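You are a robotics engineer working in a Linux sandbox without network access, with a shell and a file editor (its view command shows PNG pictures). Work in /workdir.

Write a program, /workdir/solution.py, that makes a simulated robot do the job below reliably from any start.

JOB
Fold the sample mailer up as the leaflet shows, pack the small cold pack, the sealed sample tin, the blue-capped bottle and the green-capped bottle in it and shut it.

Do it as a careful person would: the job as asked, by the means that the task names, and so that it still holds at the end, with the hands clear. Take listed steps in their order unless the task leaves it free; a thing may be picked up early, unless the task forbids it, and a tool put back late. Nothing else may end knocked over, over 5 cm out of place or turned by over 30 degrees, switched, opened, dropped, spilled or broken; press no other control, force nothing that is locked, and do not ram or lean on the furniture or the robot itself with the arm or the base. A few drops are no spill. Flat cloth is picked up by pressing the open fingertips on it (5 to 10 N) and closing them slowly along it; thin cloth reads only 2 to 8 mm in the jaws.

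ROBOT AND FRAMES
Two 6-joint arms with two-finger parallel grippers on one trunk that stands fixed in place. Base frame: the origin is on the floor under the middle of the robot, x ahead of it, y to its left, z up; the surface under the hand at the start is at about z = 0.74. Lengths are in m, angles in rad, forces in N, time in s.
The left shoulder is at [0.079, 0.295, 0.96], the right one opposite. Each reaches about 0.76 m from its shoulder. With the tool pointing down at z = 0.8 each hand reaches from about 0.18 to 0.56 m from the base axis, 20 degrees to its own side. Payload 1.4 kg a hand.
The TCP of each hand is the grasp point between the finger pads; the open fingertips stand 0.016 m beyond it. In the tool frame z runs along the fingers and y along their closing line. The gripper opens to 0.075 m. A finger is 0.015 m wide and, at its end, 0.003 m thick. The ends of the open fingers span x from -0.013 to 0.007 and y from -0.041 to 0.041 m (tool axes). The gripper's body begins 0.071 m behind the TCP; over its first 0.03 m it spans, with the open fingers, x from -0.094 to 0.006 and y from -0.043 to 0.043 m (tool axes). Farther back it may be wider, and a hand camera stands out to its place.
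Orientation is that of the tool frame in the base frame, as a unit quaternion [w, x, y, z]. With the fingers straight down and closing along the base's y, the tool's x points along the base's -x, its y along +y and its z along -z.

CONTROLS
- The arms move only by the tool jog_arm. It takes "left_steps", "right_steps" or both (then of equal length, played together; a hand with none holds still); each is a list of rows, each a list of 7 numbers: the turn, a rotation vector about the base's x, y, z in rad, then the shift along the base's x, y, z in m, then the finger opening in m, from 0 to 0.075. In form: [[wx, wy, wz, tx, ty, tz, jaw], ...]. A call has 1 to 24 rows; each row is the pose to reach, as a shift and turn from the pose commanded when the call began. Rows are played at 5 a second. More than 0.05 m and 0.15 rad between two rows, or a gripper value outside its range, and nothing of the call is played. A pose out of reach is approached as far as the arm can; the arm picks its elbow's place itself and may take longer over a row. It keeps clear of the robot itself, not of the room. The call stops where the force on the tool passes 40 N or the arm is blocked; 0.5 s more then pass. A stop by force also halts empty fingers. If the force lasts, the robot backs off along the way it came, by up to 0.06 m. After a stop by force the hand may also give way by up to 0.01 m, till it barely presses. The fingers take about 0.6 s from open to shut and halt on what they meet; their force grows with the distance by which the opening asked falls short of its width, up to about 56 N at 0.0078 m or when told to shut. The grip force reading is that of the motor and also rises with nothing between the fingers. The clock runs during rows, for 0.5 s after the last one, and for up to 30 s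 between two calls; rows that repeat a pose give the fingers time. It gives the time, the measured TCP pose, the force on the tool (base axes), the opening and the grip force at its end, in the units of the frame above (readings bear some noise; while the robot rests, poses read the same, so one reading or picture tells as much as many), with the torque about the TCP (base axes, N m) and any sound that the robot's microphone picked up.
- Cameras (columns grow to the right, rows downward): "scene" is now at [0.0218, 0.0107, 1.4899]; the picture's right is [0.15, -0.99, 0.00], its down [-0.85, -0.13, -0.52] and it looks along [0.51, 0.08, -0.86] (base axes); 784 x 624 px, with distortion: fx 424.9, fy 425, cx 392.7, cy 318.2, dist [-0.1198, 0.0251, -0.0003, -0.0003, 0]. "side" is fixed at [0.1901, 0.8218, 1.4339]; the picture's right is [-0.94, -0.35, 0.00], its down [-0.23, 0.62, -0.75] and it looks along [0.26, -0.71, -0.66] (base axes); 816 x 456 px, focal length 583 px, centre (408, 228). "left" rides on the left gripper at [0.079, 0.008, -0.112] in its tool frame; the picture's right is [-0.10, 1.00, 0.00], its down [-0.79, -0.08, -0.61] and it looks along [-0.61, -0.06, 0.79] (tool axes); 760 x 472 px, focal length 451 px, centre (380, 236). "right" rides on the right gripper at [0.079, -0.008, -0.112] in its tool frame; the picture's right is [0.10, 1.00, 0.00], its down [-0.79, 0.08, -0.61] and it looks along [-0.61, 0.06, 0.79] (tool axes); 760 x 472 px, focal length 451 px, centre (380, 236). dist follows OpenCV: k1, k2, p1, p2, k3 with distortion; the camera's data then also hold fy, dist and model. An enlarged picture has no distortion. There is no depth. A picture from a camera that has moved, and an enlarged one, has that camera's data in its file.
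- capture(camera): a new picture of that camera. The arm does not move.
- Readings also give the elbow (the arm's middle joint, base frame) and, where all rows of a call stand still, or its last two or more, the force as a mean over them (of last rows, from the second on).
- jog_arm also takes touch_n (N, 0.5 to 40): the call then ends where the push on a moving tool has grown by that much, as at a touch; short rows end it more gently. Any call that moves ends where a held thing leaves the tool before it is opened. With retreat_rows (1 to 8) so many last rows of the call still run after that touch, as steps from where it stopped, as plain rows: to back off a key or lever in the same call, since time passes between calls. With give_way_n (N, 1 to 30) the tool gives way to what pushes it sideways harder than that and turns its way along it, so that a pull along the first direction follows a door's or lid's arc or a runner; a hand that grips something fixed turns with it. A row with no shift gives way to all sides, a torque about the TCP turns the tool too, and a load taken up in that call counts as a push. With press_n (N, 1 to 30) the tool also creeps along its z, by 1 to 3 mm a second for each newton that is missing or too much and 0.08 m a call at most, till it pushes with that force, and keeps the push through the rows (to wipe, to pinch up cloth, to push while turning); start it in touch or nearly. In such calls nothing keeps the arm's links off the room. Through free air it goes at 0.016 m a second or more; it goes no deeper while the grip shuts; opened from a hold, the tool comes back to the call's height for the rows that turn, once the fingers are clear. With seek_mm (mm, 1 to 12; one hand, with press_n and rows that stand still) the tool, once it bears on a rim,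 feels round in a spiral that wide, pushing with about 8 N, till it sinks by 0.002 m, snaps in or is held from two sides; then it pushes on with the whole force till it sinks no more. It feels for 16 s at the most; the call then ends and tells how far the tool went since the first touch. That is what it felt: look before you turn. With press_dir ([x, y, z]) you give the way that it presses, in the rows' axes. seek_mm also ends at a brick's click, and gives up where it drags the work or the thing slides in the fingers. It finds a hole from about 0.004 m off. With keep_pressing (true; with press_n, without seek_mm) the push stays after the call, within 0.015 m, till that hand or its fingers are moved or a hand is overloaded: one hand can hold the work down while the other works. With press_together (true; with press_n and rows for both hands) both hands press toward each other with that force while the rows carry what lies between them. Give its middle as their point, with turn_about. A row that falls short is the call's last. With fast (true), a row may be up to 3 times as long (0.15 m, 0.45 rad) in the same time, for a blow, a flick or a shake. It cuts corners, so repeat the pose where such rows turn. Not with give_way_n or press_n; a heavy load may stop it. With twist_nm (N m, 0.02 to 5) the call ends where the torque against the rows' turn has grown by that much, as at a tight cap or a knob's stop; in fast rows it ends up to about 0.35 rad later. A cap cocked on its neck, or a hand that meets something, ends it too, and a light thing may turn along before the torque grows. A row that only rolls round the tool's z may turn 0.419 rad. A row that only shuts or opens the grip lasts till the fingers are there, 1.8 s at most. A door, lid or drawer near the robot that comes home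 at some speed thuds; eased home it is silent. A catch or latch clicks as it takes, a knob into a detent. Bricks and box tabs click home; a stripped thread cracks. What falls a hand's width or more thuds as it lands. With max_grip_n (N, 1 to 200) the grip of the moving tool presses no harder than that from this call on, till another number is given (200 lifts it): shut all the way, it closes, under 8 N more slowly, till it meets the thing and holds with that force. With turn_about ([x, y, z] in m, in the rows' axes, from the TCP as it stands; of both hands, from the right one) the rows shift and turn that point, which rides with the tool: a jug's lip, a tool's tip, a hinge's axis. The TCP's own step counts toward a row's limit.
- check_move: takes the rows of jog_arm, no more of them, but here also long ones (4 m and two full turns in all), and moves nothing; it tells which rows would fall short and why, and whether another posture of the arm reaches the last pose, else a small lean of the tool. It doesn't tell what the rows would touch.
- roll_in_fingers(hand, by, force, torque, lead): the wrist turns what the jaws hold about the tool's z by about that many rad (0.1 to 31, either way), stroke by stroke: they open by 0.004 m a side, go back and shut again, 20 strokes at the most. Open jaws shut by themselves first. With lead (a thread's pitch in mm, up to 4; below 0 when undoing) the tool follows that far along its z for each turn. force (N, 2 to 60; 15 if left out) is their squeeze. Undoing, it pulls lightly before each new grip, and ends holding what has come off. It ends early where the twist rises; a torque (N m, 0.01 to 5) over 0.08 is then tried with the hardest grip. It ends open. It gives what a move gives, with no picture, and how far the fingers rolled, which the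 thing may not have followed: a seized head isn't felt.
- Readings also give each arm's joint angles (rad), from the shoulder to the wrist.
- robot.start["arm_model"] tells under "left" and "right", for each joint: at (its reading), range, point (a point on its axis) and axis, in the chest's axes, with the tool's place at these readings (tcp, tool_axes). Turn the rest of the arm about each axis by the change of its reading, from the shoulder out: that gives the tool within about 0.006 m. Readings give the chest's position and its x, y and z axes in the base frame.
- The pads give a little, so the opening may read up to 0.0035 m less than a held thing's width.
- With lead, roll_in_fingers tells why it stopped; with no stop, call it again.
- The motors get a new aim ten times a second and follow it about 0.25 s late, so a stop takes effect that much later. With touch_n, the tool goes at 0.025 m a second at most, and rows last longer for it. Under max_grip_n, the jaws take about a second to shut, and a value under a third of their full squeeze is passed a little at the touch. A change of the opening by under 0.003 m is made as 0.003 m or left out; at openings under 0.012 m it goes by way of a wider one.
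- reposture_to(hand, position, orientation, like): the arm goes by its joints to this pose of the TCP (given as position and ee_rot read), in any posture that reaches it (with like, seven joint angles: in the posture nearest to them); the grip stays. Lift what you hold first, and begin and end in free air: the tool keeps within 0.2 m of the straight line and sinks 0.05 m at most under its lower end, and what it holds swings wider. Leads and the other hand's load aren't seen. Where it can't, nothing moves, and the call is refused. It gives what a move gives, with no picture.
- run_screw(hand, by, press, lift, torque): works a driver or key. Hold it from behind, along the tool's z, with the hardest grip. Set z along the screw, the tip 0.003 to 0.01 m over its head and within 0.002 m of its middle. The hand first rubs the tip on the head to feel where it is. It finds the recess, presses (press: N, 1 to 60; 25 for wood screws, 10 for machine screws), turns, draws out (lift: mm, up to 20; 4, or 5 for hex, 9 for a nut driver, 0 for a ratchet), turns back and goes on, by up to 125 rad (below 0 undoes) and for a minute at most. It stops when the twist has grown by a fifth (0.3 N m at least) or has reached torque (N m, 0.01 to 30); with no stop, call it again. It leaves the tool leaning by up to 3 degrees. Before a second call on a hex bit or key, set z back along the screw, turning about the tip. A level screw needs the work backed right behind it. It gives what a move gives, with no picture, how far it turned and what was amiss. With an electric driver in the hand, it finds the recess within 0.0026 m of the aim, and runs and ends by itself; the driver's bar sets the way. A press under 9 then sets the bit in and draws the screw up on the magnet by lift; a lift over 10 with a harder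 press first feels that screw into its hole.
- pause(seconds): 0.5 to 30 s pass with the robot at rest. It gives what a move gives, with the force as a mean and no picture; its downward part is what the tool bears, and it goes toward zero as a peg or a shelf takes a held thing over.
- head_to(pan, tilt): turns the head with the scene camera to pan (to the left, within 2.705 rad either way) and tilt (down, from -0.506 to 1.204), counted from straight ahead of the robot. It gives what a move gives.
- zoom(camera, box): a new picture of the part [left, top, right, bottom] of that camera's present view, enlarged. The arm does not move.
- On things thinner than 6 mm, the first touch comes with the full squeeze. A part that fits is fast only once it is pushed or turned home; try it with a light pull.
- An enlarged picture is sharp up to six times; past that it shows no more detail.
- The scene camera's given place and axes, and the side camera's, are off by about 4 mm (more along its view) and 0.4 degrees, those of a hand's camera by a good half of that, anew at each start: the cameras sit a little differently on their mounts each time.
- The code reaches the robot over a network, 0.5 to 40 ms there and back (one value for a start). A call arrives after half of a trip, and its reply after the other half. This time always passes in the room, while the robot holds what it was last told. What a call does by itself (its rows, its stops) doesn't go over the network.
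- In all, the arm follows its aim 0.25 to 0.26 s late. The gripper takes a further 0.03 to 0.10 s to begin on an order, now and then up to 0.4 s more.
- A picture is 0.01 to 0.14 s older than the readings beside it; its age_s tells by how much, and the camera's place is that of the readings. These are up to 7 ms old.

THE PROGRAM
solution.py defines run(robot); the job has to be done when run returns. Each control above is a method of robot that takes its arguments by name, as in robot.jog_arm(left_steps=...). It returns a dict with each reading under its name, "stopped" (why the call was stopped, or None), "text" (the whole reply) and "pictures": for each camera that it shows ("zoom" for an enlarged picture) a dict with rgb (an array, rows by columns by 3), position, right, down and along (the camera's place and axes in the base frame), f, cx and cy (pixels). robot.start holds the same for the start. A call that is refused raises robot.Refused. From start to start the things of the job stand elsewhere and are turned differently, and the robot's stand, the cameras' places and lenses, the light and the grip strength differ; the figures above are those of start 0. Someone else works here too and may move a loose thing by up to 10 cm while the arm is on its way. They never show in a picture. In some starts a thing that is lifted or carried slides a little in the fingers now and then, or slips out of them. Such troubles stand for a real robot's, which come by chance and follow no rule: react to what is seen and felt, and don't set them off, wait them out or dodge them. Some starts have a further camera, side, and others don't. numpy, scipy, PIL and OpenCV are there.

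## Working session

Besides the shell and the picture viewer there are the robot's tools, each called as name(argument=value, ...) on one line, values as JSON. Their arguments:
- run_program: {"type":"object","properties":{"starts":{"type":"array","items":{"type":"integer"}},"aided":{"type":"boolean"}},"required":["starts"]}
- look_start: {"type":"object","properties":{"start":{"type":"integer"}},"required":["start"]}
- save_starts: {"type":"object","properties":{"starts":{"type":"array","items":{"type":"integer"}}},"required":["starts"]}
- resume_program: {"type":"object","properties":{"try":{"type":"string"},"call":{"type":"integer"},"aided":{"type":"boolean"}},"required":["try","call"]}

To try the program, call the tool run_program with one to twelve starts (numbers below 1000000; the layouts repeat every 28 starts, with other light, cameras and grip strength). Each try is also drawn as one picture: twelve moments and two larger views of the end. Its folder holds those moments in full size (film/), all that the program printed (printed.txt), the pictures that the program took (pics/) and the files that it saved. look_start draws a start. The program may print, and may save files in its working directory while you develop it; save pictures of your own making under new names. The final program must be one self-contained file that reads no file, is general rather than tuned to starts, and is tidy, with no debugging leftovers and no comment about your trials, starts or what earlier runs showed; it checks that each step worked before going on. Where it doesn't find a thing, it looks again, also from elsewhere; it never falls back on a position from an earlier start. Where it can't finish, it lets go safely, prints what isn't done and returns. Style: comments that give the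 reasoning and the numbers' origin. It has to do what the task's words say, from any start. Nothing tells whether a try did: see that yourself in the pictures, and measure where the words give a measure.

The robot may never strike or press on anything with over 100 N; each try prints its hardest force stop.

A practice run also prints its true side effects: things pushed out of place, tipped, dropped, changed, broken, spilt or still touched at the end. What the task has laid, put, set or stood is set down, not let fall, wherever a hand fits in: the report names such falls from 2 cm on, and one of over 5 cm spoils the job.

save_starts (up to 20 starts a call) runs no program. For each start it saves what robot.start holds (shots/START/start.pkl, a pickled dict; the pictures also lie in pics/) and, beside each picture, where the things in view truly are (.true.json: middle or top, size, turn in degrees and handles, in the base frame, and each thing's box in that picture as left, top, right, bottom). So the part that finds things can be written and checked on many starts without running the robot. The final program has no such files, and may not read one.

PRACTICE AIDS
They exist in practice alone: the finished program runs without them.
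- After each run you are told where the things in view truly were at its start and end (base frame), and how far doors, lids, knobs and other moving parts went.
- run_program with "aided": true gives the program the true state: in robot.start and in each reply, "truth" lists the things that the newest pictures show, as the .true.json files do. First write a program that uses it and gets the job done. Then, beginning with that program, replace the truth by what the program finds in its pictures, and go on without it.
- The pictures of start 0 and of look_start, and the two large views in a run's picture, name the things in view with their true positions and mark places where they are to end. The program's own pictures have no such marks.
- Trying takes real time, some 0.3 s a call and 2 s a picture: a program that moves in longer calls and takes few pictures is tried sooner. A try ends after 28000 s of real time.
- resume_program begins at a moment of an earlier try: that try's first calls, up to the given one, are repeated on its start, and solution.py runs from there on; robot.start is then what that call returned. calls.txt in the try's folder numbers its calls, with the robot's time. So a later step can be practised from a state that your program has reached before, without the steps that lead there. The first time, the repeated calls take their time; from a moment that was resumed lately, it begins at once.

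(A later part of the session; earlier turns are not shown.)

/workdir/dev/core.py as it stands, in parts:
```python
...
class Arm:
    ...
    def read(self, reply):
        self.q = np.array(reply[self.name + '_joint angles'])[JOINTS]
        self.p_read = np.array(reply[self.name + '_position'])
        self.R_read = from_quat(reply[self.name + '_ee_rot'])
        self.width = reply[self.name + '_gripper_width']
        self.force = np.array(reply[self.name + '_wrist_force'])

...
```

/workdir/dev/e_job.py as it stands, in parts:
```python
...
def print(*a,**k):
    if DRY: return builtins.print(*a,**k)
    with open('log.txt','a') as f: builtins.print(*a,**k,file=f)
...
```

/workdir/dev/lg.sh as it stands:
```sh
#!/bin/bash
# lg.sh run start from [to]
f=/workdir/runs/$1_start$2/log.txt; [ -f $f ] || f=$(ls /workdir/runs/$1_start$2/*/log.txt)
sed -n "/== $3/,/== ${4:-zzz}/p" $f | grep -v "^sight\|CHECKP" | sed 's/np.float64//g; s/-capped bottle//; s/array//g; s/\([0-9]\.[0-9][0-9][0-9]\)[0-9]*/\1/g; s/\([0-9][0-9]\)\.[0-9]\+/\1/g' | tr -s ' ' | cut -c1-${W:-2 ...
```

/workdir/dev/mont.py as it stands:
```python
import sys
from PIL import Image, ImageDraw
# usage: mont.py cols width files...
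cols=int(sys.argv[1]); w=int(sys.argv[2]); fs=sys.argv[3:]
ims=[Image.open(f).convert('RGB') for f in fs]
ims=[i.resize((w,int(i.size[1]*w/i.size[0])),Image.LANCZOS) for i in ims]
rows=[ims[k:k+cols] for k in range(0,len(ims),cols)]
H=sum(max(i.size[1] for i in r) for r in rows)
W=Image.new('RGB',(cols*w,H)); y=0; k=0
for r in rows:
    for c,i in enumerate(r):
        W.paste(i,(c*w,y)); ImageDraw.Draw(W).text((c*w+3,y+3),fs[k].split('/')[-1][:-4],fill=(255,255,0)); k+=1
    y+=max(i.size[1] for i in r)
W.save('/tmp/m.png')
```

```bash
cd /workdir; for s in 3 8; do echo "#### $s"; W=220 dev/lg.sh 070 $s flap; done; for s in 1 4 5 7; do ls runs/070_start$s/pics/*zoom.png | tail -1; done > /tmp/l; python3 dev/mont.py 4 480 $(cat /tmp/l)
```

```text
#### 3
== flap
 pinch 0.002
LOOK t1121 [ 0.436 -0.003] 0.3 q0.98 err [4 3] 0.3 F=26/nan BW=90/89 lid=-24/-23 | FW=89
 flap 0.002
 truth [0.432, -0.006, 0.741] y0.0 t0 FW=89 LWT=89 lid=-26 RBE=90 RFE=90 RIW=90 ROW=90 RWT=89 TF=114
 truth [0.432, -0.006, 0.742] y0.0 t0 BW=89 FW=89 LFE=90 lid=-23 RBE=90 RFE=90 RIW=90 ROW=90 RWT=89
LOOK t1151 [ 0.436 -0.003] 0.2 q0.99 err [4 3] 0.2 F=63/nan BW=90/89 lid=-23/-23 | FW=89
== left_wing
 truth [0.432, -0.006, 0.742] y0.0 t0 FW=89 LBE=90 LLW=2 LOW=90 LWT=89 RBE=90 RFE=90 RIW=90 ROW=90 RWT=89
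 wing [ 74 71 113 ] [ 66 68 111]
 truth [0.432, -0.006, 0.742] y0.0 t0 FW=89 LBE=90 LLW=2 LWT=89 lid=-21 RBE=90 RFE=90 RIW=90 ROW=90 RWT=89
 truth [0.432, -0.006, 0.741] y0.0 t0 FW=89 LBE=90 LLW=3 LWT=89 lid=-18 RBE=90 RFE=90 RIW=90 ROW=90 RWT=89
 wing [ 61 67 116] [ 50 61 108] 0.012
 truth [0.432, -0.006, 0.741] y0.0 t0 FW=89 LBE=90 LLW=5 LWT=89 lid=-9 RBE=90 RFE=90 RIW=90 ROW=90 RWT=89
 truth [0.432, -0.006, 0.742] y0.0 t0 BW=91 FW=89 LFE=90 LLW=1 lid=-17 RBE=90 RFE=90 RIW=90 ROW=90 RWT=89
LOOK t1178 [ 0.436 -0.003] -0.0 q0.99 err [4 3] -0.0 F=55/nan BW=91/91 lid=-17/-17 LW=2/nan | FW=89
 truth [0.432, -0.006, 0.742] y0.0 t0 FW=89 LBE=90 LLW=1 LOW=90 LWT=89 RBE=90 RFE=90 RIW=90 ROW=90 RWT=89
 wing [ 70 72 109] [ 64 68 110]
 truth [0.432, -0.006, 0.742] y0.0 t0 FW=89 LBE=90 LLW=1 LWT=89 lid=-17 RBE=90 RFE=90 RIW=90 ROW=90 RWT=89
 truth [0.432, -0.006, 0.741] y0.0 t0 FW=89 LBE=90 LLW=7 LWT=89 lid=-16 RBE=90 RFE=90 RIW=90 ROW=90 RWT=89
 wing [ 57 67 114] [ 47 61 108] 0.010
 truth [0.432, -0.007, 0.741] y0.0 t0 FW=89 LBE=90 LLW=10 LWT=89 lid=-7 RBE=90 RFE=90 RIW=90 ROW=90 RWT=89
 truth [0.432, -0.007, 0.742] y0.0 t0 BW=91 FW=89 LLW=1 lid=-16 RBE=90 RFE=90 RIW=90 RLW=-1 ROW=90 RWT=89
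LOOK t1204 [ 0.436 -0.003] -0.2 q0.98 err [4 4] -0.2 F=55/nan BW=91/91 lid=-16/-16 LW=3/nan | FW=89
 truth [0.432, -0.007, 0.742] y0.0 t0 FW=89 LBE=90 LLW=1 LOW=90 LWT=89 RBE=90 RFE=90 RIW=90 ROW=90 RWT=89
 wing [ 73 70 112] [ 64 68 110]
 truth [0.432, -0.007, 0.742] y0.0 t0 FW=89 LBE=90 LLW=1 LWT=89 lid=-16 RBE=90 RFE=90 RIW=90 ROW=90 RWT=89
 truth [0.432, -0.007, 0.741] y0.0 t0 FW=89 LBE=90 LLW=8 LWT=89 lid=-15 RBE=90 RFE=90 RIW=90 ROW=90 RWT=89
 wing [ 55 68 112] [ 48 61 108] 0.012
 truth [0.432, -0.007, 0.741] y0.0 t0 FW=89 LBE=90 LIW=90 LLW=12 LWT=89 lid=-7 RFE=90 RIW=90 ROW=90 RWT=89
 truth [0.432, -0.007, 0.742] y0.0 t0 BW=91 FW=89 LLW=2 lid=-15 RBE=90 RFE=90 RIW=90 RLW=-1 ROW=90 RWT=89
LOOK t1230 [ 0.437 -0.004] -0.4 q1.00 err [5 3] -0.4 F=54/nan BW=91/91 lid=-15/-15 LW=3/nan | FW=89
FAILED the left wing does not stay bent
#### 8
== flap
 pinch 0.002
LOOK t1153 [0.467 0.003] -1.1 q0.84 err [4 5] -0.1 F=-66/nan BW=89/89 lid=-24/-24 | FW=89 LIW=89 RIW=90
 miss left 0.104 [0.12 1.37 0.71 1.48 0.09 2. ]
 miss left 0.104 [0.12 1.37 0.71 1.48 0.09 2. ]
 miss left 0.104 [0.12 1.37 0.71 1.48 0.09 2. ]
 miss left 0.104 [0.12 1.37 0.71 1.48 0.09 2. ]
 miss left 0.104 [0.12 1.37 0.71 1.48 0.09 2. ]
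 flap 0.002
 miss left 0.104 [ 0.22 0.82 2.13 -1.31 1. 1.58]
 truth [0.521, -0.026, 0.751] y-3.0 t9 FW=84 LIW=90 LLW=-1 LWT=90 lid=56 RFE=89 RIW=90 ROW=90 RWT=89 TF=-28
 truth [0.503, -0.014, 0.749] y-1.0 t8 BW=89 FW=88 lid=28 RBE=90 RFE=90 RIW=90 RLW=-1 ROW=90 RWT=89
LOOK t1193 [ 0.499 -0.008] 1.3 q0.40 err [-3 6] 2.3 F=61/4 BW=13/89 lid=-68/28 | FW=88
== left_wing
 miss left 0.023 [ 0.07 1.57 0.49 0.82 0.45 -1.33]
 miss left 0.028 [ 0.07 1.72 0.09 1.02 0.46 -1.28]
 miss left 0.041 [ 0.07 1.49 0.49 0.79 0.46 -1.24]
 miss left 0.048 [ 0.08 1.46 0.49 0.77 0.45 -1.18]
 miss left 0.05 [ 0.09 1.45 0.49 0.71 0.42 -1.11]
 truth [0.501, -0.014, 0.749] y-2.0 t8 BW=89 FW=88 LBE=90 lid=28 RBE=90 RFE=90 RIW=90 RLW=-1 ROW=90 RWT=89
 miss left 0.045 [ 0.11 1.44 0.49 0.66 0.39 -1.05]
 miss left 0.04 [ 0.12 1.46 0.49 0.55 0.36 -0.96]
 miss left 0.038 [ 0.14 1.49 0.49 0.45 0.34 -0.88]
 wing [151 80 58] [192 68 51]
 truth [0.5, -0.014, 0.749] y-2.0 t8 BW=90 FW=88 LBE=90 lid=28 RBE=90 RFE=90 RIW=90 RLW=-1 ROW=90 RWT=89
 miss left 0.033 [ 0.15 1.49 0.49 0.46 0.34 -0.89]
 truth [0.5, -0.014, 0.749] y-2.0 t8 BW=90 FW=88 LBE=90 lid=28 RBE=90 RFE=90 RIW=90 RLW=-1 ROW=90 RWT=89
 miss left 0.023 [ 0.15 1.51 0.49 0.47 0.34 -0.92]
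 wing [148 78 57] [161 61 36] 0.012
 truth [0.5, -0.014, 0.749] y-2.0 t8 BW=90 FW=88 LBE=90 lid=28 RBE=90 RFE=90 RIW=90 RLW=-1 ROW=90 RWT=89
 miss left 0.055 [ 0.02 0.48 1.68 0.68 0.82 -1.01]
 truth [0.499, -0.014, 0.748] y-2.0 t7 BW=90 FW=88 lid=28 RBE=90 RFE=90 RIW=90 RLW=-1 ROW=90 RWT=89
LOOK t1224 [ 0.496 -0.007] 2.3 q0.39 err [-3 7] 4.3 F=61/4 BW=15/90 lid=-72/28 LW=6/nan | FW=88
 miss left 0.03 [ 0.07 1.69 0.24 0.97 0.45 -1.33]
 miss left 0.017 [ 0.06 1.72 0.09 1. 0.46 -1.26]
 miss left 0.036 [ 0.07 1.69 0.09 1.02 0.46 -1.24]
 miss left 0.043 [ 0.08 1.65 0.09 0.99 0.45 -1.19]
 miss left 0.044 [ 0.09 1.64 0.09 0.94 0.42 -1.12]
 truth [0.498, -0.014, 0.748] y-2.0 t7 BW=90 FW=88 LBE=90 lid=28 RBE=90 RFE=90 RIW=90 RLW=-1 ROW=90 RWT=89
 miss left 0.039 [ 0.1 1.63 0.09 0.89 0.39 -1.06]
 miss left 0.033 [ 0.12 1.65 0.09 0.79 0.36 -0.97]
 miss left 0.03 [ 0.13 1.48 0.49 0.46 0.34 -0.88]
 wing [161 82 57 ] [190 68 54]
 truth [0.497, -0.014, 0.748] y-2.0 t7 BW=90 FW=88 LBE=90 lid=28 RBE=90 RFE=90 RIW=90 RLW=-1 ROW=90 RWT=89
 miss left 0.026 [ 0.15 1.48 0.49 0.47 0.35 -0.89]
 truth [0.497, -0.014, 0.748] y-2.0 t7 BW=90 FW=88 LBE=90 lid=28 RBE=90 RFE=90 RIW=90 RLW=-1 ROW=90 RWT=89
 miss left 0.015 [ 0.15 1.51 0.48 0.49 0.34 -0.92]
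 wing [159 78 58] [160 61 40] 0.012
 truth [0.497, -0.014, 0.748] y-2.0 t7 BW=90 FW=88 LBE=90 lid=28 RBE=90 RFE=90 RIW=90 RLW=-1 ROW=90 RWT=89
 miss left 0.048 [ 0.02 0.45 1.73 0.65 0.82 -0.99]
 truth [0.496, -0.014, 0.748] y-2.0 t7 BW=90 FW=88 lid=28 RBE=90 RFE=90 RIW=90 RLW=-1 ROW=90 RWT=89
LOOK t1255 [ 0.502 -0.006] -1.6 q0.44 err [6 7] 1.4 F=61/4 BW=-2/90 lid=-57/28 LW=4/nan | FW=88
 miss left 0.043 [ 0.08 1.81 0.09 0.88 0.47 -1.26]
 miss left 0.046 [ 0.08 1.75 0.09 1.02 0.46 -1.33]
 miss left 0.059 [ 0.08 1.73 0.09 1. 0.46 -1.29]
 miss left 0.067 [ 0.09 1.7 0.09 0.96 0.45 -1.23]
 miss left 0.07 [ 0.1 1.69 0.09 0.89 0.42 -1.15]
 truth [0.495, -0.013, 0.747] y-3.0 t6 BW=90 FW=88 LBE=90 lid=28 RBE=90 RFE=90 RIW=90 ROW=90 RWT=89
 miss left 0.067 [ 0.12 1.69 0.09 0.83 0.38 -1.08]
 miss left 0.063 [ 0.13 1.71 0.09 0.72 0.35 -0.99]
 miss left 0.061 [ 0.14 1.73 0.09 0.62 0.33 -0.91]
 wing [154 85 57] [201 68 22 ]
 truth [0.495, -0.013, 0.747] y-3.0 t6 BW=90 FW=88 LBE=90 lid=28 RBE=90 RFE=90 RIW=90 ROW=90 RWT=89
 miss left 0.056 [ 0.16 1.73 0.09 0.64 0.33 -0.93]
 truth [0.494, -0.013, 0.747] y-3.0 t6 BW=90 FW=88 LBE=90 lid=28 RBE=90 RFE=90 RIW=90 ROW=90 RWT=89
 miss left 0.044 [ 0.16 1.75 0.09 0.67 0.33 -0.96]
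 wing [150 77 57] [167 61 8.561] 0.012
 truth [0.494, -0.013, 0.747] y-3.0 t6 BW=90 FW=88 LBE=90 lid=28 RBE=90 RFE=90 RIW=90 ROW=90 RWT=89
 miss left 0.081 [ 0.01 0.56 1.55 0.79 0.8 -1.09]
 truth [0.494, -0.013, 0.747] y-3.0 t6 BW=90 FW=88 lid=28 RBE=90 RFE=90 RIW=90 ROW=90 RWT=89
LOOK t1287 [ 0.499 -0.006] -1.8 q0.46 err [5 7] 1.2 F=61/4 BW=-0/90 lid=-60/28 LW=5/nan | FW=88
FAILED the left wing does not stay bent
```

View /tmp/m.png

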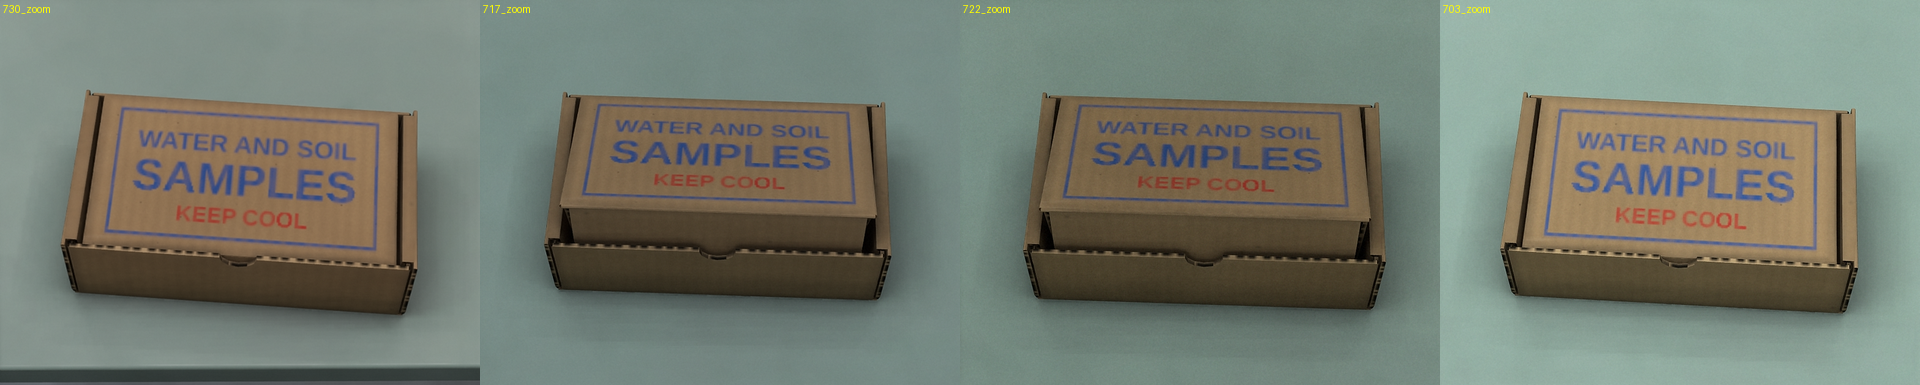

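```bash
cd /workdir; ls runs/070_start3/pics/*zoom.png | tail -22 | head -10 > /tmp/l; cat /tmp/l | tr '\n' ' '; python3 dev/mont.py 3 640 $(tail -9 /tmp/l); tail -75 runs/070_start3/calls.txt | head -30 | cut -c1-150
```

```text
runs/070_start3/pics/680_zoom.png runs/070_start3/pics/688_zoom.png runs/070_start3/pics/693_zoom.png runs/070_start3/pics/695_zoom.png runs/070_start3/pics/701_zoom.png runs/070_start3/pics/705_zoom.png runs/070_start3/pics/707_zoom.png runs/070_start3/pics/709_zoom.png runs/070_start3/pics/711_zoom.png runs/070_start3/pics/713_zoom.png 617 1113.7 s jog_arm
618 1113.7 s zoom
619 1114.2 s zoom
620 1118.3 s jog_arm
621 1120.0 s jog_arm
622 1121.4 s jog_arm
623 1121.4 s zoom
624 1127.3 s jog_arm
625 1128.3 s jog_arm
626 1130.4 s jog_arm
627 1134.8 s jog_arm
628 1135.8 s jog_arm
629 1136.7 s jog_arm
630 1137.7 s jog_arm
631 1137.7 s zoom
632 1141.2 s pause
633 1144.0 s jog_arm
634 1149.2 s jog_arm
635 1149.2 s zoom
636 1151.4 s jog_arm
637 1151.5 s zoom
638 1156.9 s jog_arm
639 1158.3 s jog_arm
640 1159.2 s jog_arm
641 1160.2 s jog_arm
642 1161.1 s jog_arm
643 1161.2 s zoom
644 1162.1 s jog_arm
645 1163.1 s jog_arm
646 1164.0 s jog_arm
```

View /tmp/m.png

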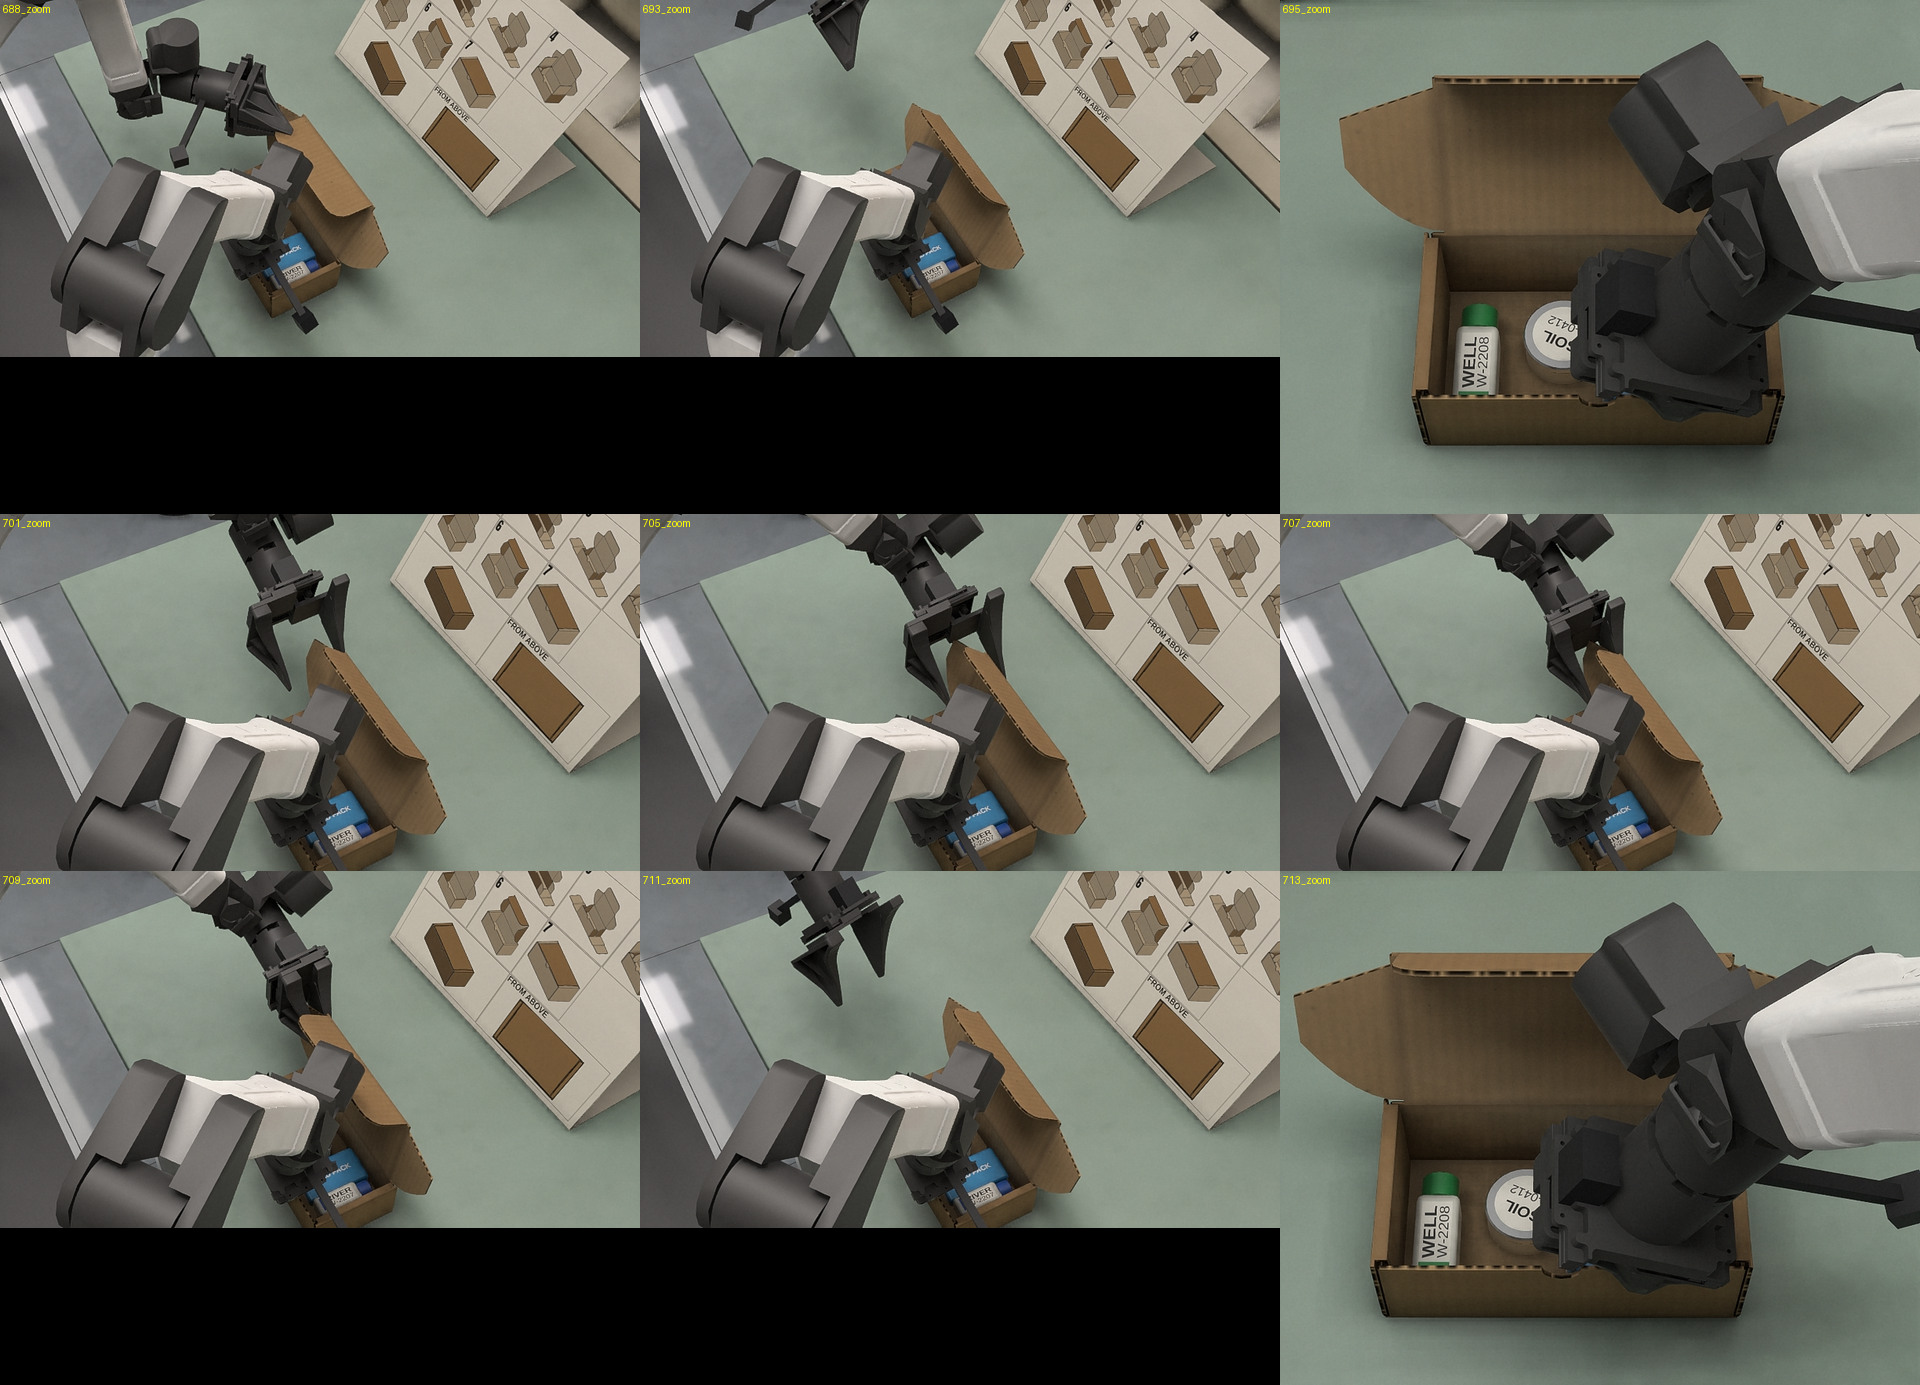

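```bash
cd /workdir; for s in 9 13; do echo "#### $s"; W=160 dev/lg.sh 070 $s $([ $s = 13 ] && echo right_side || echo left_side) | grep -v "^ roll\|^ miss" | head -48; done
```

```text
#### 9
== left_side
 nudge [ 61 69 191] [3.7 0.8 0.5]
LOOK t721 [ 0.434 -0.002] -0.5 q0.96 err [ 1 -2] -0.5 F=29/nan BW=94/92 lid=-20/-18 | FW=88 LFE=83 RBE=84 RFE=84
 truth [0.431, -0.007, 0.741] y-1.0 t0 FW=88 LBE=90 LFE=90 LIW=12 LOW=90 LWT=99 RBE=84 RFE=84
 truth [0.431, -0.007, 0.742] y-1.0 t0 FW=88 LBE=89 LFE=88 LIW=3 LOW=80 LWT=74 RBE=84 RFE=84
 truth [0.431, -0.007, 0.741] y-1.0 t0 BW=89 FW=88 LBE=89 LFE=88 LIW=11 LOW=79 LWT=93 RBE=84 RFE=84
 truth [0.431, -0.007, 0.741] y-1.0 t0 BW=89 FW=88 LBE=91 LFE=89 LIW=50 LOW=82 LWT=70 RBE=84 RFE=84
 truth [0.431, -0.007, 0.741] y-1.0 t0 BW=90 FW=88 LBE=89 LFE=89 LIW=45 LOW=89 LWT=98 RBE=84 RFE=84
 truth [0.431, -0.007, 0.741] y-1.0 t0 BW=90 FW=88 LBE=89 LFE=89 LIW=59 LOW=89 LWT=98 RBE=84 RFE=84
 reply: heard: click, click
 reply: stopped in row 2 (left hand): the held thing left the tool; the commanded pose is now the measured one
 stopped: stopped in row 2 (left hand): the held thing left the tool; the commanded pose is now the measured one [(([ 0.57, 0.6 , 2.12, -0.26, 1.93, 0.5 ]), ([ 
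 squeezed [ 29 100 22] 0.008 [ 0.5 -0.5 0.4]
 truth [0.433, -0.006, 0.742] y-1.0 t0 BW=88 FW=88 LBE=90 LFE=90 LIW=99 LOW=90 LWT=81 RBE=84 RFE=84
 pressed [ 27 102 18] [-43 101 68] 0.009 [-1.4 0.7 24. ]
 truth [0.433, -0.006, 0.742] y-1.0 t0 BW=88 FW=88 LBE=90 LFE=90 LIW=91 LOW=90 LWT=90 RBE=84 RFE=84
 pressed [ 27 102 17] [-44 101 66] 0.014 [-0.8 -0.1 24]
 truth [0.433, -0.006, 0.742] y-1.0 t0 BW=88 FW=88 LBE=90 LFE=90 LIW=89 LOW=90 LWT=90 RBE=84 RFE=84
LOOK t779 [ 0.435 -0.009] -1.3 q0.98 err [ 2 -3] -0.3 F=28/nan BW=89/88 lid=-21/-20 LOW=89/nan LWT=87/nan LIW=93/89 | FW=88 RBE=84 RFE=84
 truth [0.433, -0.006, 0.742] y-1.0 t0 FW=88 LBE=90 LFE=90 LIW=89 LOW=90 LWT=91 RBE=84 RFE=84
 truth [0.433, -0.006, 0.742] y-1.0 t0 BW=88 FW=88 LBE=90 LFE=90 LIW=89 LOW=90 LWT=91 RBE=84 RFE=84
 truth [0.433, -0.006, 0.742] y-1.0 t0 BW=88 FW=88 LBE=90 LFE=90 LIW=89 LOW=90 LWT=91 RBE=84 RFE=84
 truth [0.433, -0.006, 0.742] y-1.0 t0 BW=88 FW=88 LBE=90 LFE=90 LIW=89 LOW=90 LWT=91 RBE=84 RFE=84
 truth [0.434, -0.006, 0.742] y-1.0 t0 BW=88 FW=88 LBE=90 LFE=90 LIW=89 LOW=90 LWT=91 RBE=84 RFE=84
 squeezed [ 28 100 23] 0.008 [ 1. -0.2 0. ]
 truth [0.434, -0.006, 0.742] y-1.0 t0 BW=88 FW=88 LBE=90 LFE=90 LIW=90 LOW=90 LWT=91 RBE=84 RFE=84
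 pressed [ 26 103 17] [-44 102 68] 0.009 [-0.7 0.5 22]
 truth [0.434, -0.006, 0.742] y-1.0 t0 BW=88 FW=88 LBE=90 LFE=90 LIW=90 LOW=90 LWT=91 RBE=84 RFE=84
 pressed [ 25 103 15] [-46 102 65 ] 0.014 [-1.1 0.6 24]
 truth [0.434, -0.006, 0.742] y-1.0 t0 BW=88 FW=88 LBE=90 LFE=90 LIW=89 LOW=90 LWT=91 RBE=84 RFE=84
LOOK t806 [ 0.435 -0.008] -1.3 q0.99 err [ 1 -2] -0.3 F=29/nan BW=89/88 lid=-21/-20 LOW=89/nan LWT=87/nan LIW=93/89 | FW=88 RBE=84 RFE=84
 truth [0.434, -0.006, 0.742] y-1.0 t0 FW=88 LBE=90 LFE=90 LIW=89 LOW=90 LWT=91 RBE=84 RFE=84
 truth [0.434, -0.006, 0.742] y-1.0 t0 BW=88 FW=88 LBE=90 LFE=90 LIW=89 LOW=90 LWT=91 RBE=84 RFE=84
 truth [0.434, -0.006, 0.742] y-1.0 t0 BW=88 FW=88 LBE=90 LFE=90 LIW=89 LOW=90 LWT=91 RBE=84 RFE=84
 truth [0.434, -0.006, 0.742] y-1.0 t0 BW=88 FW=88 LBE=90 LFE=90 LIW=89 LOW=90 LWT=91 RBE=84 RFE=84
 truth [0.434, -0.006, 0.742] y-1.0 t0 BW=88 FW=88 LBE=90 LFE=90 LIW=89 LOW=90 LWT=91 RBE=84 RFE=84
 squeezed [ 27 101 20] 0.008 [ 0.9 -1.9 0.4]
 truth [0.434, -0.006, 0.742] y-1.0 t0 BW=88 FW=88 LBE=90 LFE=90 LIW=89 LOW=90 LWT=91 RBE=84 RFE=84
 pressed [ 23 102 17] [-46 102 68] 0.009 [-1.3 1.3 25]
 truth [0.434, -0.006, 0.743] y-1.0 t1 BW=88 FW=89 LBE=90 LFE=90 LIW=89 LOW=90 LWT=91 RBE=84 RFE=84
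 pressed [ 24 103 14] [-46 102 65] 0.014 [-2. 0.7 25]
 truth [0.434, -0.006, 0.742] y-1.0 t0 BW=88 FW=88 LBE=90 LFE=90 LIW=88 LOW=90 LWT=91 RBE=84 RFE=84
LOOK t833 [ 0.436 -0.008] -1.5 q0.99 err [ 2 -2] -0.5 F=29/nan BW=90/88 lid=-21/-20 LOW=89/nan LWT=87/nan LIW=93/88 | FW=88 RBE=84 RFE=84
FAILED the left side wall does not lock
#### 13
== right_side
 pinch 0.002
LOOK t816 [0.417 0.012] 0.9 q0.95 err [ 6 12] -0.1 F=19/nan BW=89/88 lid=-19/-18 | FW=88 LIW=89 LWT=91
 truth [0.41, 0.002, 0.742] y1.0 t0 FW=88 LFE=90 LIW=89 LOW=90 LWT=91 RBE=90 RFE=90 RIW=13 ROW=90 RWT=99
 truth [0.41, 0.002, 0.742] y1.0 t0 FW=88 LFE=90 LIW=89 LWT=90 RBE=89 RFE=89 RIW=3 RLW=-1 ROW=83 RWT=73
 truth [0.41, 0.002, 0.742] y1.0 t0 FW=88 LFE=90 LIW=89 LWT=90 RBE=89 RFE=89 RIW=11 RLW=-1 ROW=81 RWT=93
 truth [0.41, 0.003, 0.741] y1.0 t0 FW=88 LFE=90 LIW=89 LOW=90 LWT=90 RBE=89 RFE=89 RIW=49 ROW=84 RWT=74
 truth [0.41, 0.003, 0.742] y1.0 t0 FW=88 LFE=90 LIW=89 LOW=90 LWT=90 RBE=89 RFE=89 RIW=44 ROW=89 RWT=98
 truth [0.41, 0.003, 0.742] y1.0 t0 FW=88 LFE=90 LIW=89 LOW=90 LWT=90 RBE=89 RFE=89 RIW=59 ROW=89 RWT=98
 reply: heard: click, click
 reply: stopped in row 2 (right hand): the held thing left the tool; the commanded pose is now the measured one
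 stopped: stopped in row 2 (right hand): the held thing left the tool; the commanded pose is now the measured one [(([ 0.61, 0.55, 2.22, -0.32, 1.97, 0.48]), ([
 squeezed [ 30 -98 24 ] 0.008 [ 0.2 -1.1 0. ]
 truth [0.411, 0.003, 0.742] y1.0 t1 FW=89 LFE=90 LIW=89 LOW=90 LWT=90 RBE=90 RFE=90 RIW=99 ROW=90 RWT=82
 pressed [ 27 -99 19] [-44 -99 70 ] 0.009 [-0.4 0.1 23]
 truth [0.411, 0.003, 0.743] y1.0 t1 FW=89 LFE=90 LIW=89 LOW=90 LWT=90 RBE=90 RFE=90 RIW=90 ROW=90 RWT=90
 pressed [ 27 -99 17] [-44 -99 67] 0.014 [-0.1 -0.4 24]
 truth [0.411, 0.003, 0.741] y1.0 t0 FW=88 LFE=90 LIW=89 LOW=90 LWT=90 RBE=90 RFE=90 RIW=89 ROW=90 RWT=90
LOOK t874 [0.418 0.015] 1.2 q0.98 err [ 7 12] 0.2 F=18/nan BW=89/89 lid=-18/-18 ROW=89/nan RWT=87/nan RIW=93/nan | FW=89 LIW=89 LWT=90
 truth [0.411, 0.003, 0.742] y1.0 t1 FW=89 LFE=90 LIW=89 LWT=90 RBE=90 RFE=90 RIW=89 RLW=-1 ROW=90 RWT=91
 truth [0.412, 0.003, 0.742] y1.0 t1 FW=89 LFE=90 LIW=89 LOW=90 LWT=90 RBE=90 RFE=90 RIW=89 ROW=90 RWT=91
 truth [0.412, 0.003, 0.742] y1.0 t1 FW=89 LFE=90 LIW=89 LOW=90 LWT=90 RBE=90 RFE=90 RIW=89 ROW=90 RWT=91
 truth [0.412, 0.003, 0.742] y1.0 t1 FW=89 LFE=90 LIW=89 LOW=90 LWT=90 RBE=90 RFE=90 RIW=89 ROW=90 RWT=91
 truth [0.412, 0.003, 0.742] y1.0 t1 FW=89 LFE=90 LIW=89 LOW=90 LWT=90 RBE=90 RFE=90 RIW=89 ROW=90 RWT=91
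 squeezed [ 28 -98 22] 0.008 [ 0.7 1.6 -0.1]
 truth [0.412, 0.003, 0.742] y1.0 t1 FW=89 LFE=90 LIW=89 LOW=90 LWT=90 RBE=90 RFE=90 RIW=90 ROW=90 RWT=91
 pressed [ 24 -99 17] [-46 -99 68] 0.009 [-2.6 -0.6 28]
 truth [0.412, 0.003, 0.744] y1.0 t2 FW=90 LFE=90 LIW=89 LOW=90 LWT=90 RBE=90 RFE=90 RIW=90 ROW=90 RWT=91
 pressed [ 26 -99 18] [-44 -99 67] 0.014 [-0.6 0.2 25]
 truth [0.412, 0.003, 0.741] y1.0 t0 FW=88 LFE=90 LIW=89 LOW=90 LWT=90 RBE=90 RFE=90 RIW=89 ROW=90 RWT=91
LOOK t901 [0.418 0.015] 1.2 q0.98 err [ 6 12] 0.2 F=18/nan BW=89/89 lid=-18/-18 ROW=89/nan RWT=87/nan RIW=93/nan | FW=89 LIW=89 LWT=90
 truth [0.412, 0.003, 0.742] y1.0 t1 FW=89 LFE=90 LIW=89 LWT=90 RBE=90 RFE=90 RIW=88 RLW=-1 ROW=90 RWT=91
 truth [0.412, 0.003, 0.742] y1.0 t1 FW=89 LFE=90 LIW=89 LOW=90 LWT=90 RBE=90 RFE=90 RIW=88 ROW=90 RWT=91
 truth [0.412, 0.003, 0.742] y1.0 t1 FW=89 LFE=90 LIW=89 LOW=90 LWT=90 RBE=90 RFE=90 RIW=88 ROW=90 RWT=91
 truth [0.412, 0.003, 0.742] y1.0 t1 FW=89 LFE=90 LIW=89 LOW=90 LWT=90 RBE=90 RFE=90 RIW=88 ROW=90 RWT=91
 truth [0.412, 0.003, 0.742] y1.0 t1 FW=89 LFE=90 LIW=89 LOW=90 LWT=90 RBE=90 RFE=90 RIW=88 ROW=90 RWT=91
 squeezed [ 30 -98 23] 0.008 [0.8 0.6 0.9]
 truth [0.412, 0.003, 0.742] y1.0 t1 FW=89 LFE=90 LIW=89 LOW=90 LWT=90 RBE=90 RFE=90 RIW=89 ROW=90 RWT=91
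 pressed [ 27 -98 19] [-43 -98 70] 0.009 [-2.2 -1.8 26]
 truth [0.412, 0.003, 0.743] y1.0 t2 FW=90 LFE=90 LIW=89 LOW=90 LWT=90 RBE=90 RFE=90 RIW=89 ROW=90 RWT=91
 pressed [ 27 -99 16] [-43 -98 66] 0.014 [-0.5 -0.3 25]
 truth [0.412, 0.003, 0.741] y1.0 t0 FW=88 LFE=90 LIW=89 LOW=90 LWT=90 RBE=90 RFE=90 RIW=88 ROW=90 RWT=91
LOOK t928 [0.418 0.015] 1.3 q0.98 err [ 6 12] 0.3 F=18/nan BW=89/90 lid=-18/-18 ROW=89/nan RWT=87/nan RIW=93/nan | FW=89 LIW=89 LWT=90
FAILED the right side wall does not lock
```

```bash
cd /workdir; for s in 1 2 3 4 5 7 8 9 12 13; do echo "#### $s"; W=110 dev/lg.sh 070 $s left_side pack0 | grep "squeezed\|pressed\|heard\|==\|RETREAT\|stopped\|nudge" | tr '\n' ';' | sed 's/reply: heard://g; s/squeezed/sq/g; s/pressed/pr/g' | sed -E 's/\[[^]]*\];/;/g' | cut -c1-700; echo; done
```

```text
#### 1
== left_side; nudge [ 60 68 191] ; reply: stopped in row 2 (left hand): the held thing left the tool; the commanded pose is now the measured one; stopped: stopped in row 2 (left hand): the held thing left the tool; the commanded pose is now the measured o; sq [28 97 24] 0.008 ;  click, click; pr [26 96 19] [-44 96 70 ] 0.009 ; pr [24 99 16 ] [-46 99 66] 0.014 ;== right_side; sq [ 34 -98 28] 0.008 ;  click, click; pr [ 28 -95 19] [-43 -96 68] 0.009 ; pr [ 28 -94 18] [-44 -95 66] 0.014 ;== pack0;

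#### 2
== left_side; nudge [ 63 68 190] ; reply: stopped in row 2 (left hand): the held thing left the tool; the commanded pose is now the measured one; stopped: stopped in row 2 (left hand): the held thing left the tool; the commanded pose is now the measured o; sq [ 27 100 21] 0.008 ;  click, click; pr [22 97 17] [-47 98 69] 0.009 ; pr [23 99 15] [-47 99 65] 0.014 ;== right_side; reply: stopped in row 2 (right hand): the held thing left the tool; the commanded pose is now the measured on; stopped: stopped in row 2 (right hand): the held thing left the tool; the commanded pose is now the measured ; reply: stopped in row 1 (right hand): the held thing left the tool; the commanded pose is now the me

#### 3
== left_side; nudge [ 62 68 191] ; sq [32 98 25] 0.008 ;  click, click; pr [27 98 19] [-43 98 69] 0.009 ; pr [27 97 17] [-44 97 66] 0.014 ;== right_side; reply: stopped in row 2 (right hand): the held thing left the tool; the commanded pose is now the measured on; stopped: stopped in row 2 (right hand): the held thing left the tool; the commanded pose is now the measured ; sq [ 30 -98 22 ] 0.008 ;  click, click; pr [ 26 -100 18] [-44 -99 69] 0.009 ; pr [ 28 -100 18] [-43 -99 67] 0.014 ;== pack0;

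#### 4
== left_side; nudge [ 61 69 192] ; sq [33 98 26] 0.008 ;  click, click; pr [27 96 18] [-43 97 68] 0.009 ; pr [27 96 17] [-44 97 66] 0.014 ;== right_side; sq [ 29 -99 23] 0.008 ;  click, click; pr [ 24 -100 19] [-45 -99 70] 0.009 ; pr [ 26 -101 16] [ -45 -100 66] 0.014 ;== pack0;

#### 5
== left_side; nudge [ 61 67 191] ; reply: stopped in row 2 (left hand): the held thing left the tool; the commanded pose is now the measured one; stopped: stopped in row 2 (left hand): the held thing left the tool; the commanded pose is now the measured o; sq [29 99 22] 0.008 ;  click, click; pr [25 99 16] [-45 99 67 ] 0.009 ; pr [26 99 15 ] [-44 99 66 ] 0.014 ;== right_side; sq [ 32 -98 25 ] 0.008 ;  click, click; pr [ 29 -101 20] [ -41 -101 70] 0.009 ; pr [ 29 -101 17] [ -42 -101 66] 0.014 ;== pack0;

#### 7
== left_side; nudge [ 64 69 192 ] ; reply: stopped in row 2 (left hand): the held thing left the tool; the commanded pose is now the measured one; stopped: stopped in row 2 (left hand): the held thing left the tool; the commanded pose is now the measured o; sq [ 29 100 24] 0.008 ;  click, click; pr [24 98 17] [-46 98 68] 0.009 ; pr [24 97 16] [-46 98 66] 0.014 ;== right_side; sq [ 32 -99 27 ] 0.008 ;  click, click; pr [ 27 -99 19] [-44 -99 68] 0.009 ; pr [ 28 -97 18 ] [-44 -98 67] 0.014 ;== pack0;

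#### 8
== left_side; nudge [ 63 68 190] ; sq [32 99 26] 0.008 ; pr [28 99 19] [-43 99 70] 0.008 ;  click, click; pr [28 98 17] [-43 98 66] 0.013 ;== right_side; reply: stopped in row 2 (right hand): the held thing left the tool; the commanded pose is now the measured on; stopped: stopped in row 2 (right hand): the held thing left the tool; the commanded pose is now the measured ; reply: stopped in row 2 (left hand): the force on the tool passed its limit at 40 N (the readings are from af; stopped: stopped in row 2 (left hand): the force on the tool passed its limit at 40 N (the readings are from ;RETREAT; sq [ 36 -99 29 ] 0.008 ;  click, click; pr [ 31 -100 21] [-40 -99 70] 0.009 ; pr [ 31 -99 20] 

#### 9
== left_side; nudge [ 61 69 191] ;  click, click; reply: stopped in row 2 (left hand): the held thing left the tool; the commanded pose is now the measured one; stopped: stopped in row 2 (left hand): the held thing left the tool; the commanded pose is now the measured o; sq [ 29 100 22] 0.008 ; pr [ 27 102 18] [-43 101 68] 0.009 ; pr [ 27 102 17] [-44 101 66] 0.014 ; sq [ 28 100 23] 0.008 ; pr [ 26 103 17] [-44 102 68] 0.009 ; pr [ 25 103 15] [-46 102 65 ] 0.014 ; sq [ 27 101 20] 0.008 ; pr [ 23 102 17] [-46 102 68] 0.009 ; pr [ 24 103 14] [-46 102 65] 0.014 ;

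#### 12
== left_side; nudge [ 61 68 191] ;  click, click; reply: stopped in row 2 (left hand): the held thing left the tool; the commanded pose is now the measured one; stopped: stopped in row 2 (left hand): the held thing left the tool; the commanded pose is now the measured o; reply: stopped in row 1 (left hand): the held thing left the tool; the commanded pose is now the measured one; stopped: stopped in row 1 (left hand): the held thing left the tool; the commanded pose is now the measured o; sq [32 99 26] 0.008 ; pr [27 98 18] [-43 98 68] 0.009 ; pr [27 98 16] [-44 98 66] 0.014 ; sq [29 99 22] 0.008 ; pr [24 97 16] [-46 98 68 ] 0.009 ; pr [25 97 15] [-46 98 65 ] 0.014 ; sq [30 99 23 ] 0.008 ; p

#### 13
== left_side; nudge [ 68 74 194] ; reply: stopped in row 2 (left hand): the held thing left the tool; the commanded pose is now the measured one; stopped: stopped in row 2 (left hand): the held thing left the tool; the commanded pose is now the measured o; sq [ 30 100 23] 0.008 ;  click, click; pr [ 25 100 17] [-44 100 68] 0.009 ; pr [27 99 17] [-44 99 67] 0.014 ;== right_side;  click, click; reply: stopped in row 2 (right hand): the held thing left the tool; the commanded pose is now the measured on; stopped: stopped in row 2 (right hand): the held thing left the tool; the commanded pose is now the measured ; sq [ 30 -98 24 ] 0.008 ; pr [ 27 -99 19] [-44 -99 70 ] 0.009 ; pr [ 27 -99 17] [-4
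```

```bash
cd /workdir; cat > dev/sumlog.py <<'E'
import sys,re,glob
run=sys.argv[1]
for d in sorted(glob.glob(f'/workdir/runs/{run}_start*'),key=lambda s:int(re.search(r'start(\d+)',s)[1])):
    try: L=open(d+'/log.txt').read().split('\n')
    except Exception: continue
    out=[];cur=None;t0=0
    for l in L:
        if l.startswith('=='): cur=dict(n=l[3:],look=0,ev=[]); out.append(cur)
        elif cur is None: continue
        elif l.startswith('LOOK'):
            cur['look']+=1; q=float(re.search(r'q(\d\.\d+)',l)[1])
            if q<0.8: cur['ev'].append(f'q{q}')
        elif l.startswith('RETREAT'): cur['ev'].append('RETREAT')
        elif 'reply:' in l:
            if '40 N' in l: cur['ev'].append('40N')
            elif 'left the tool' in l: cur['ev'].append('slip')
            elif 'out of reach' in l: cur['ev'].append('reach')
            elif 'heard' in l and 'click' not in l: cur['ev'].append(l.split('heard:')[1].strip())
            elif 'heard' not in l and 'stopped' in l: cur['ev'].append(l[9:70])
        elif ' miss ' in l and 'miss' not in cur['ev']: cur['ev'].append('miss')
    usual=dict(survey=1,turn_blank=5,lift_edges=6,back_wall=1,front_wall=1,square_up=1,rb_ear=3,rf_ear=2,lb_ear=3,lf_ear=2,left_side=2,right_side=2,flap=2,left_wing=1,right_wing=2,shut=2,pack0=1,pack1=1,pack2=1,pack3=1,make_room=3,keep_room=0,cal_left=1,cal_right=1)
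    print(re.search(r'start\d+',d)[0],L[-2][:60] if len(L)>1 else '','|','; '.join(f"{c['n']} {c['look']} {' '.join(c['ev'])}".strip() for c in out if c['ev'] or c['look']>usual.get(c['n'],1)))
E
python3 dev/sumlog.py 070
```

```text
start1 DONE | make_room 4; left_side 2 slip; pack0 2
start2 DONE | left_side 2 slip; right_side 2 slip slip; pack0 2
start3 FAILED the left wing does not stay bent | make_room 4 RETREAT; lift_edges 5 40N RETREAT; rb_ear 4; lb_ear 4; right_side 2 slip; pack2 1 reach; left_wing 3
start4 DONE | survey 1 q0.77; make_room 4; flap 3
start5 DONE | left_side 2 slip; pack1 2 slip RETREAT; pack3 2 slip RETREAT
start7 DONE | left_side 2 slip
start8 FAILED the left wing does not stay bent | survey 1 q0.74; rb_ear 6 miss 40N RETREAT; lb_ear 3 miss; right_side 4 slip 40N RETREAT; flap 2 miss q0.4; left_wing 3 miss q0.39 q0.44 q0.46
start9 FAILED the left side wall does not lock | make_room 4; left_side 4 slip
start12 FAILED the left side wall does not lock | turn_blank 4 40N RETREAT; left_side 4 slip slip
start13 FAILED the right side wall does not lock | keep_room 1; rb_ear 4; left_side 2 slip; right_side 4 slip
```

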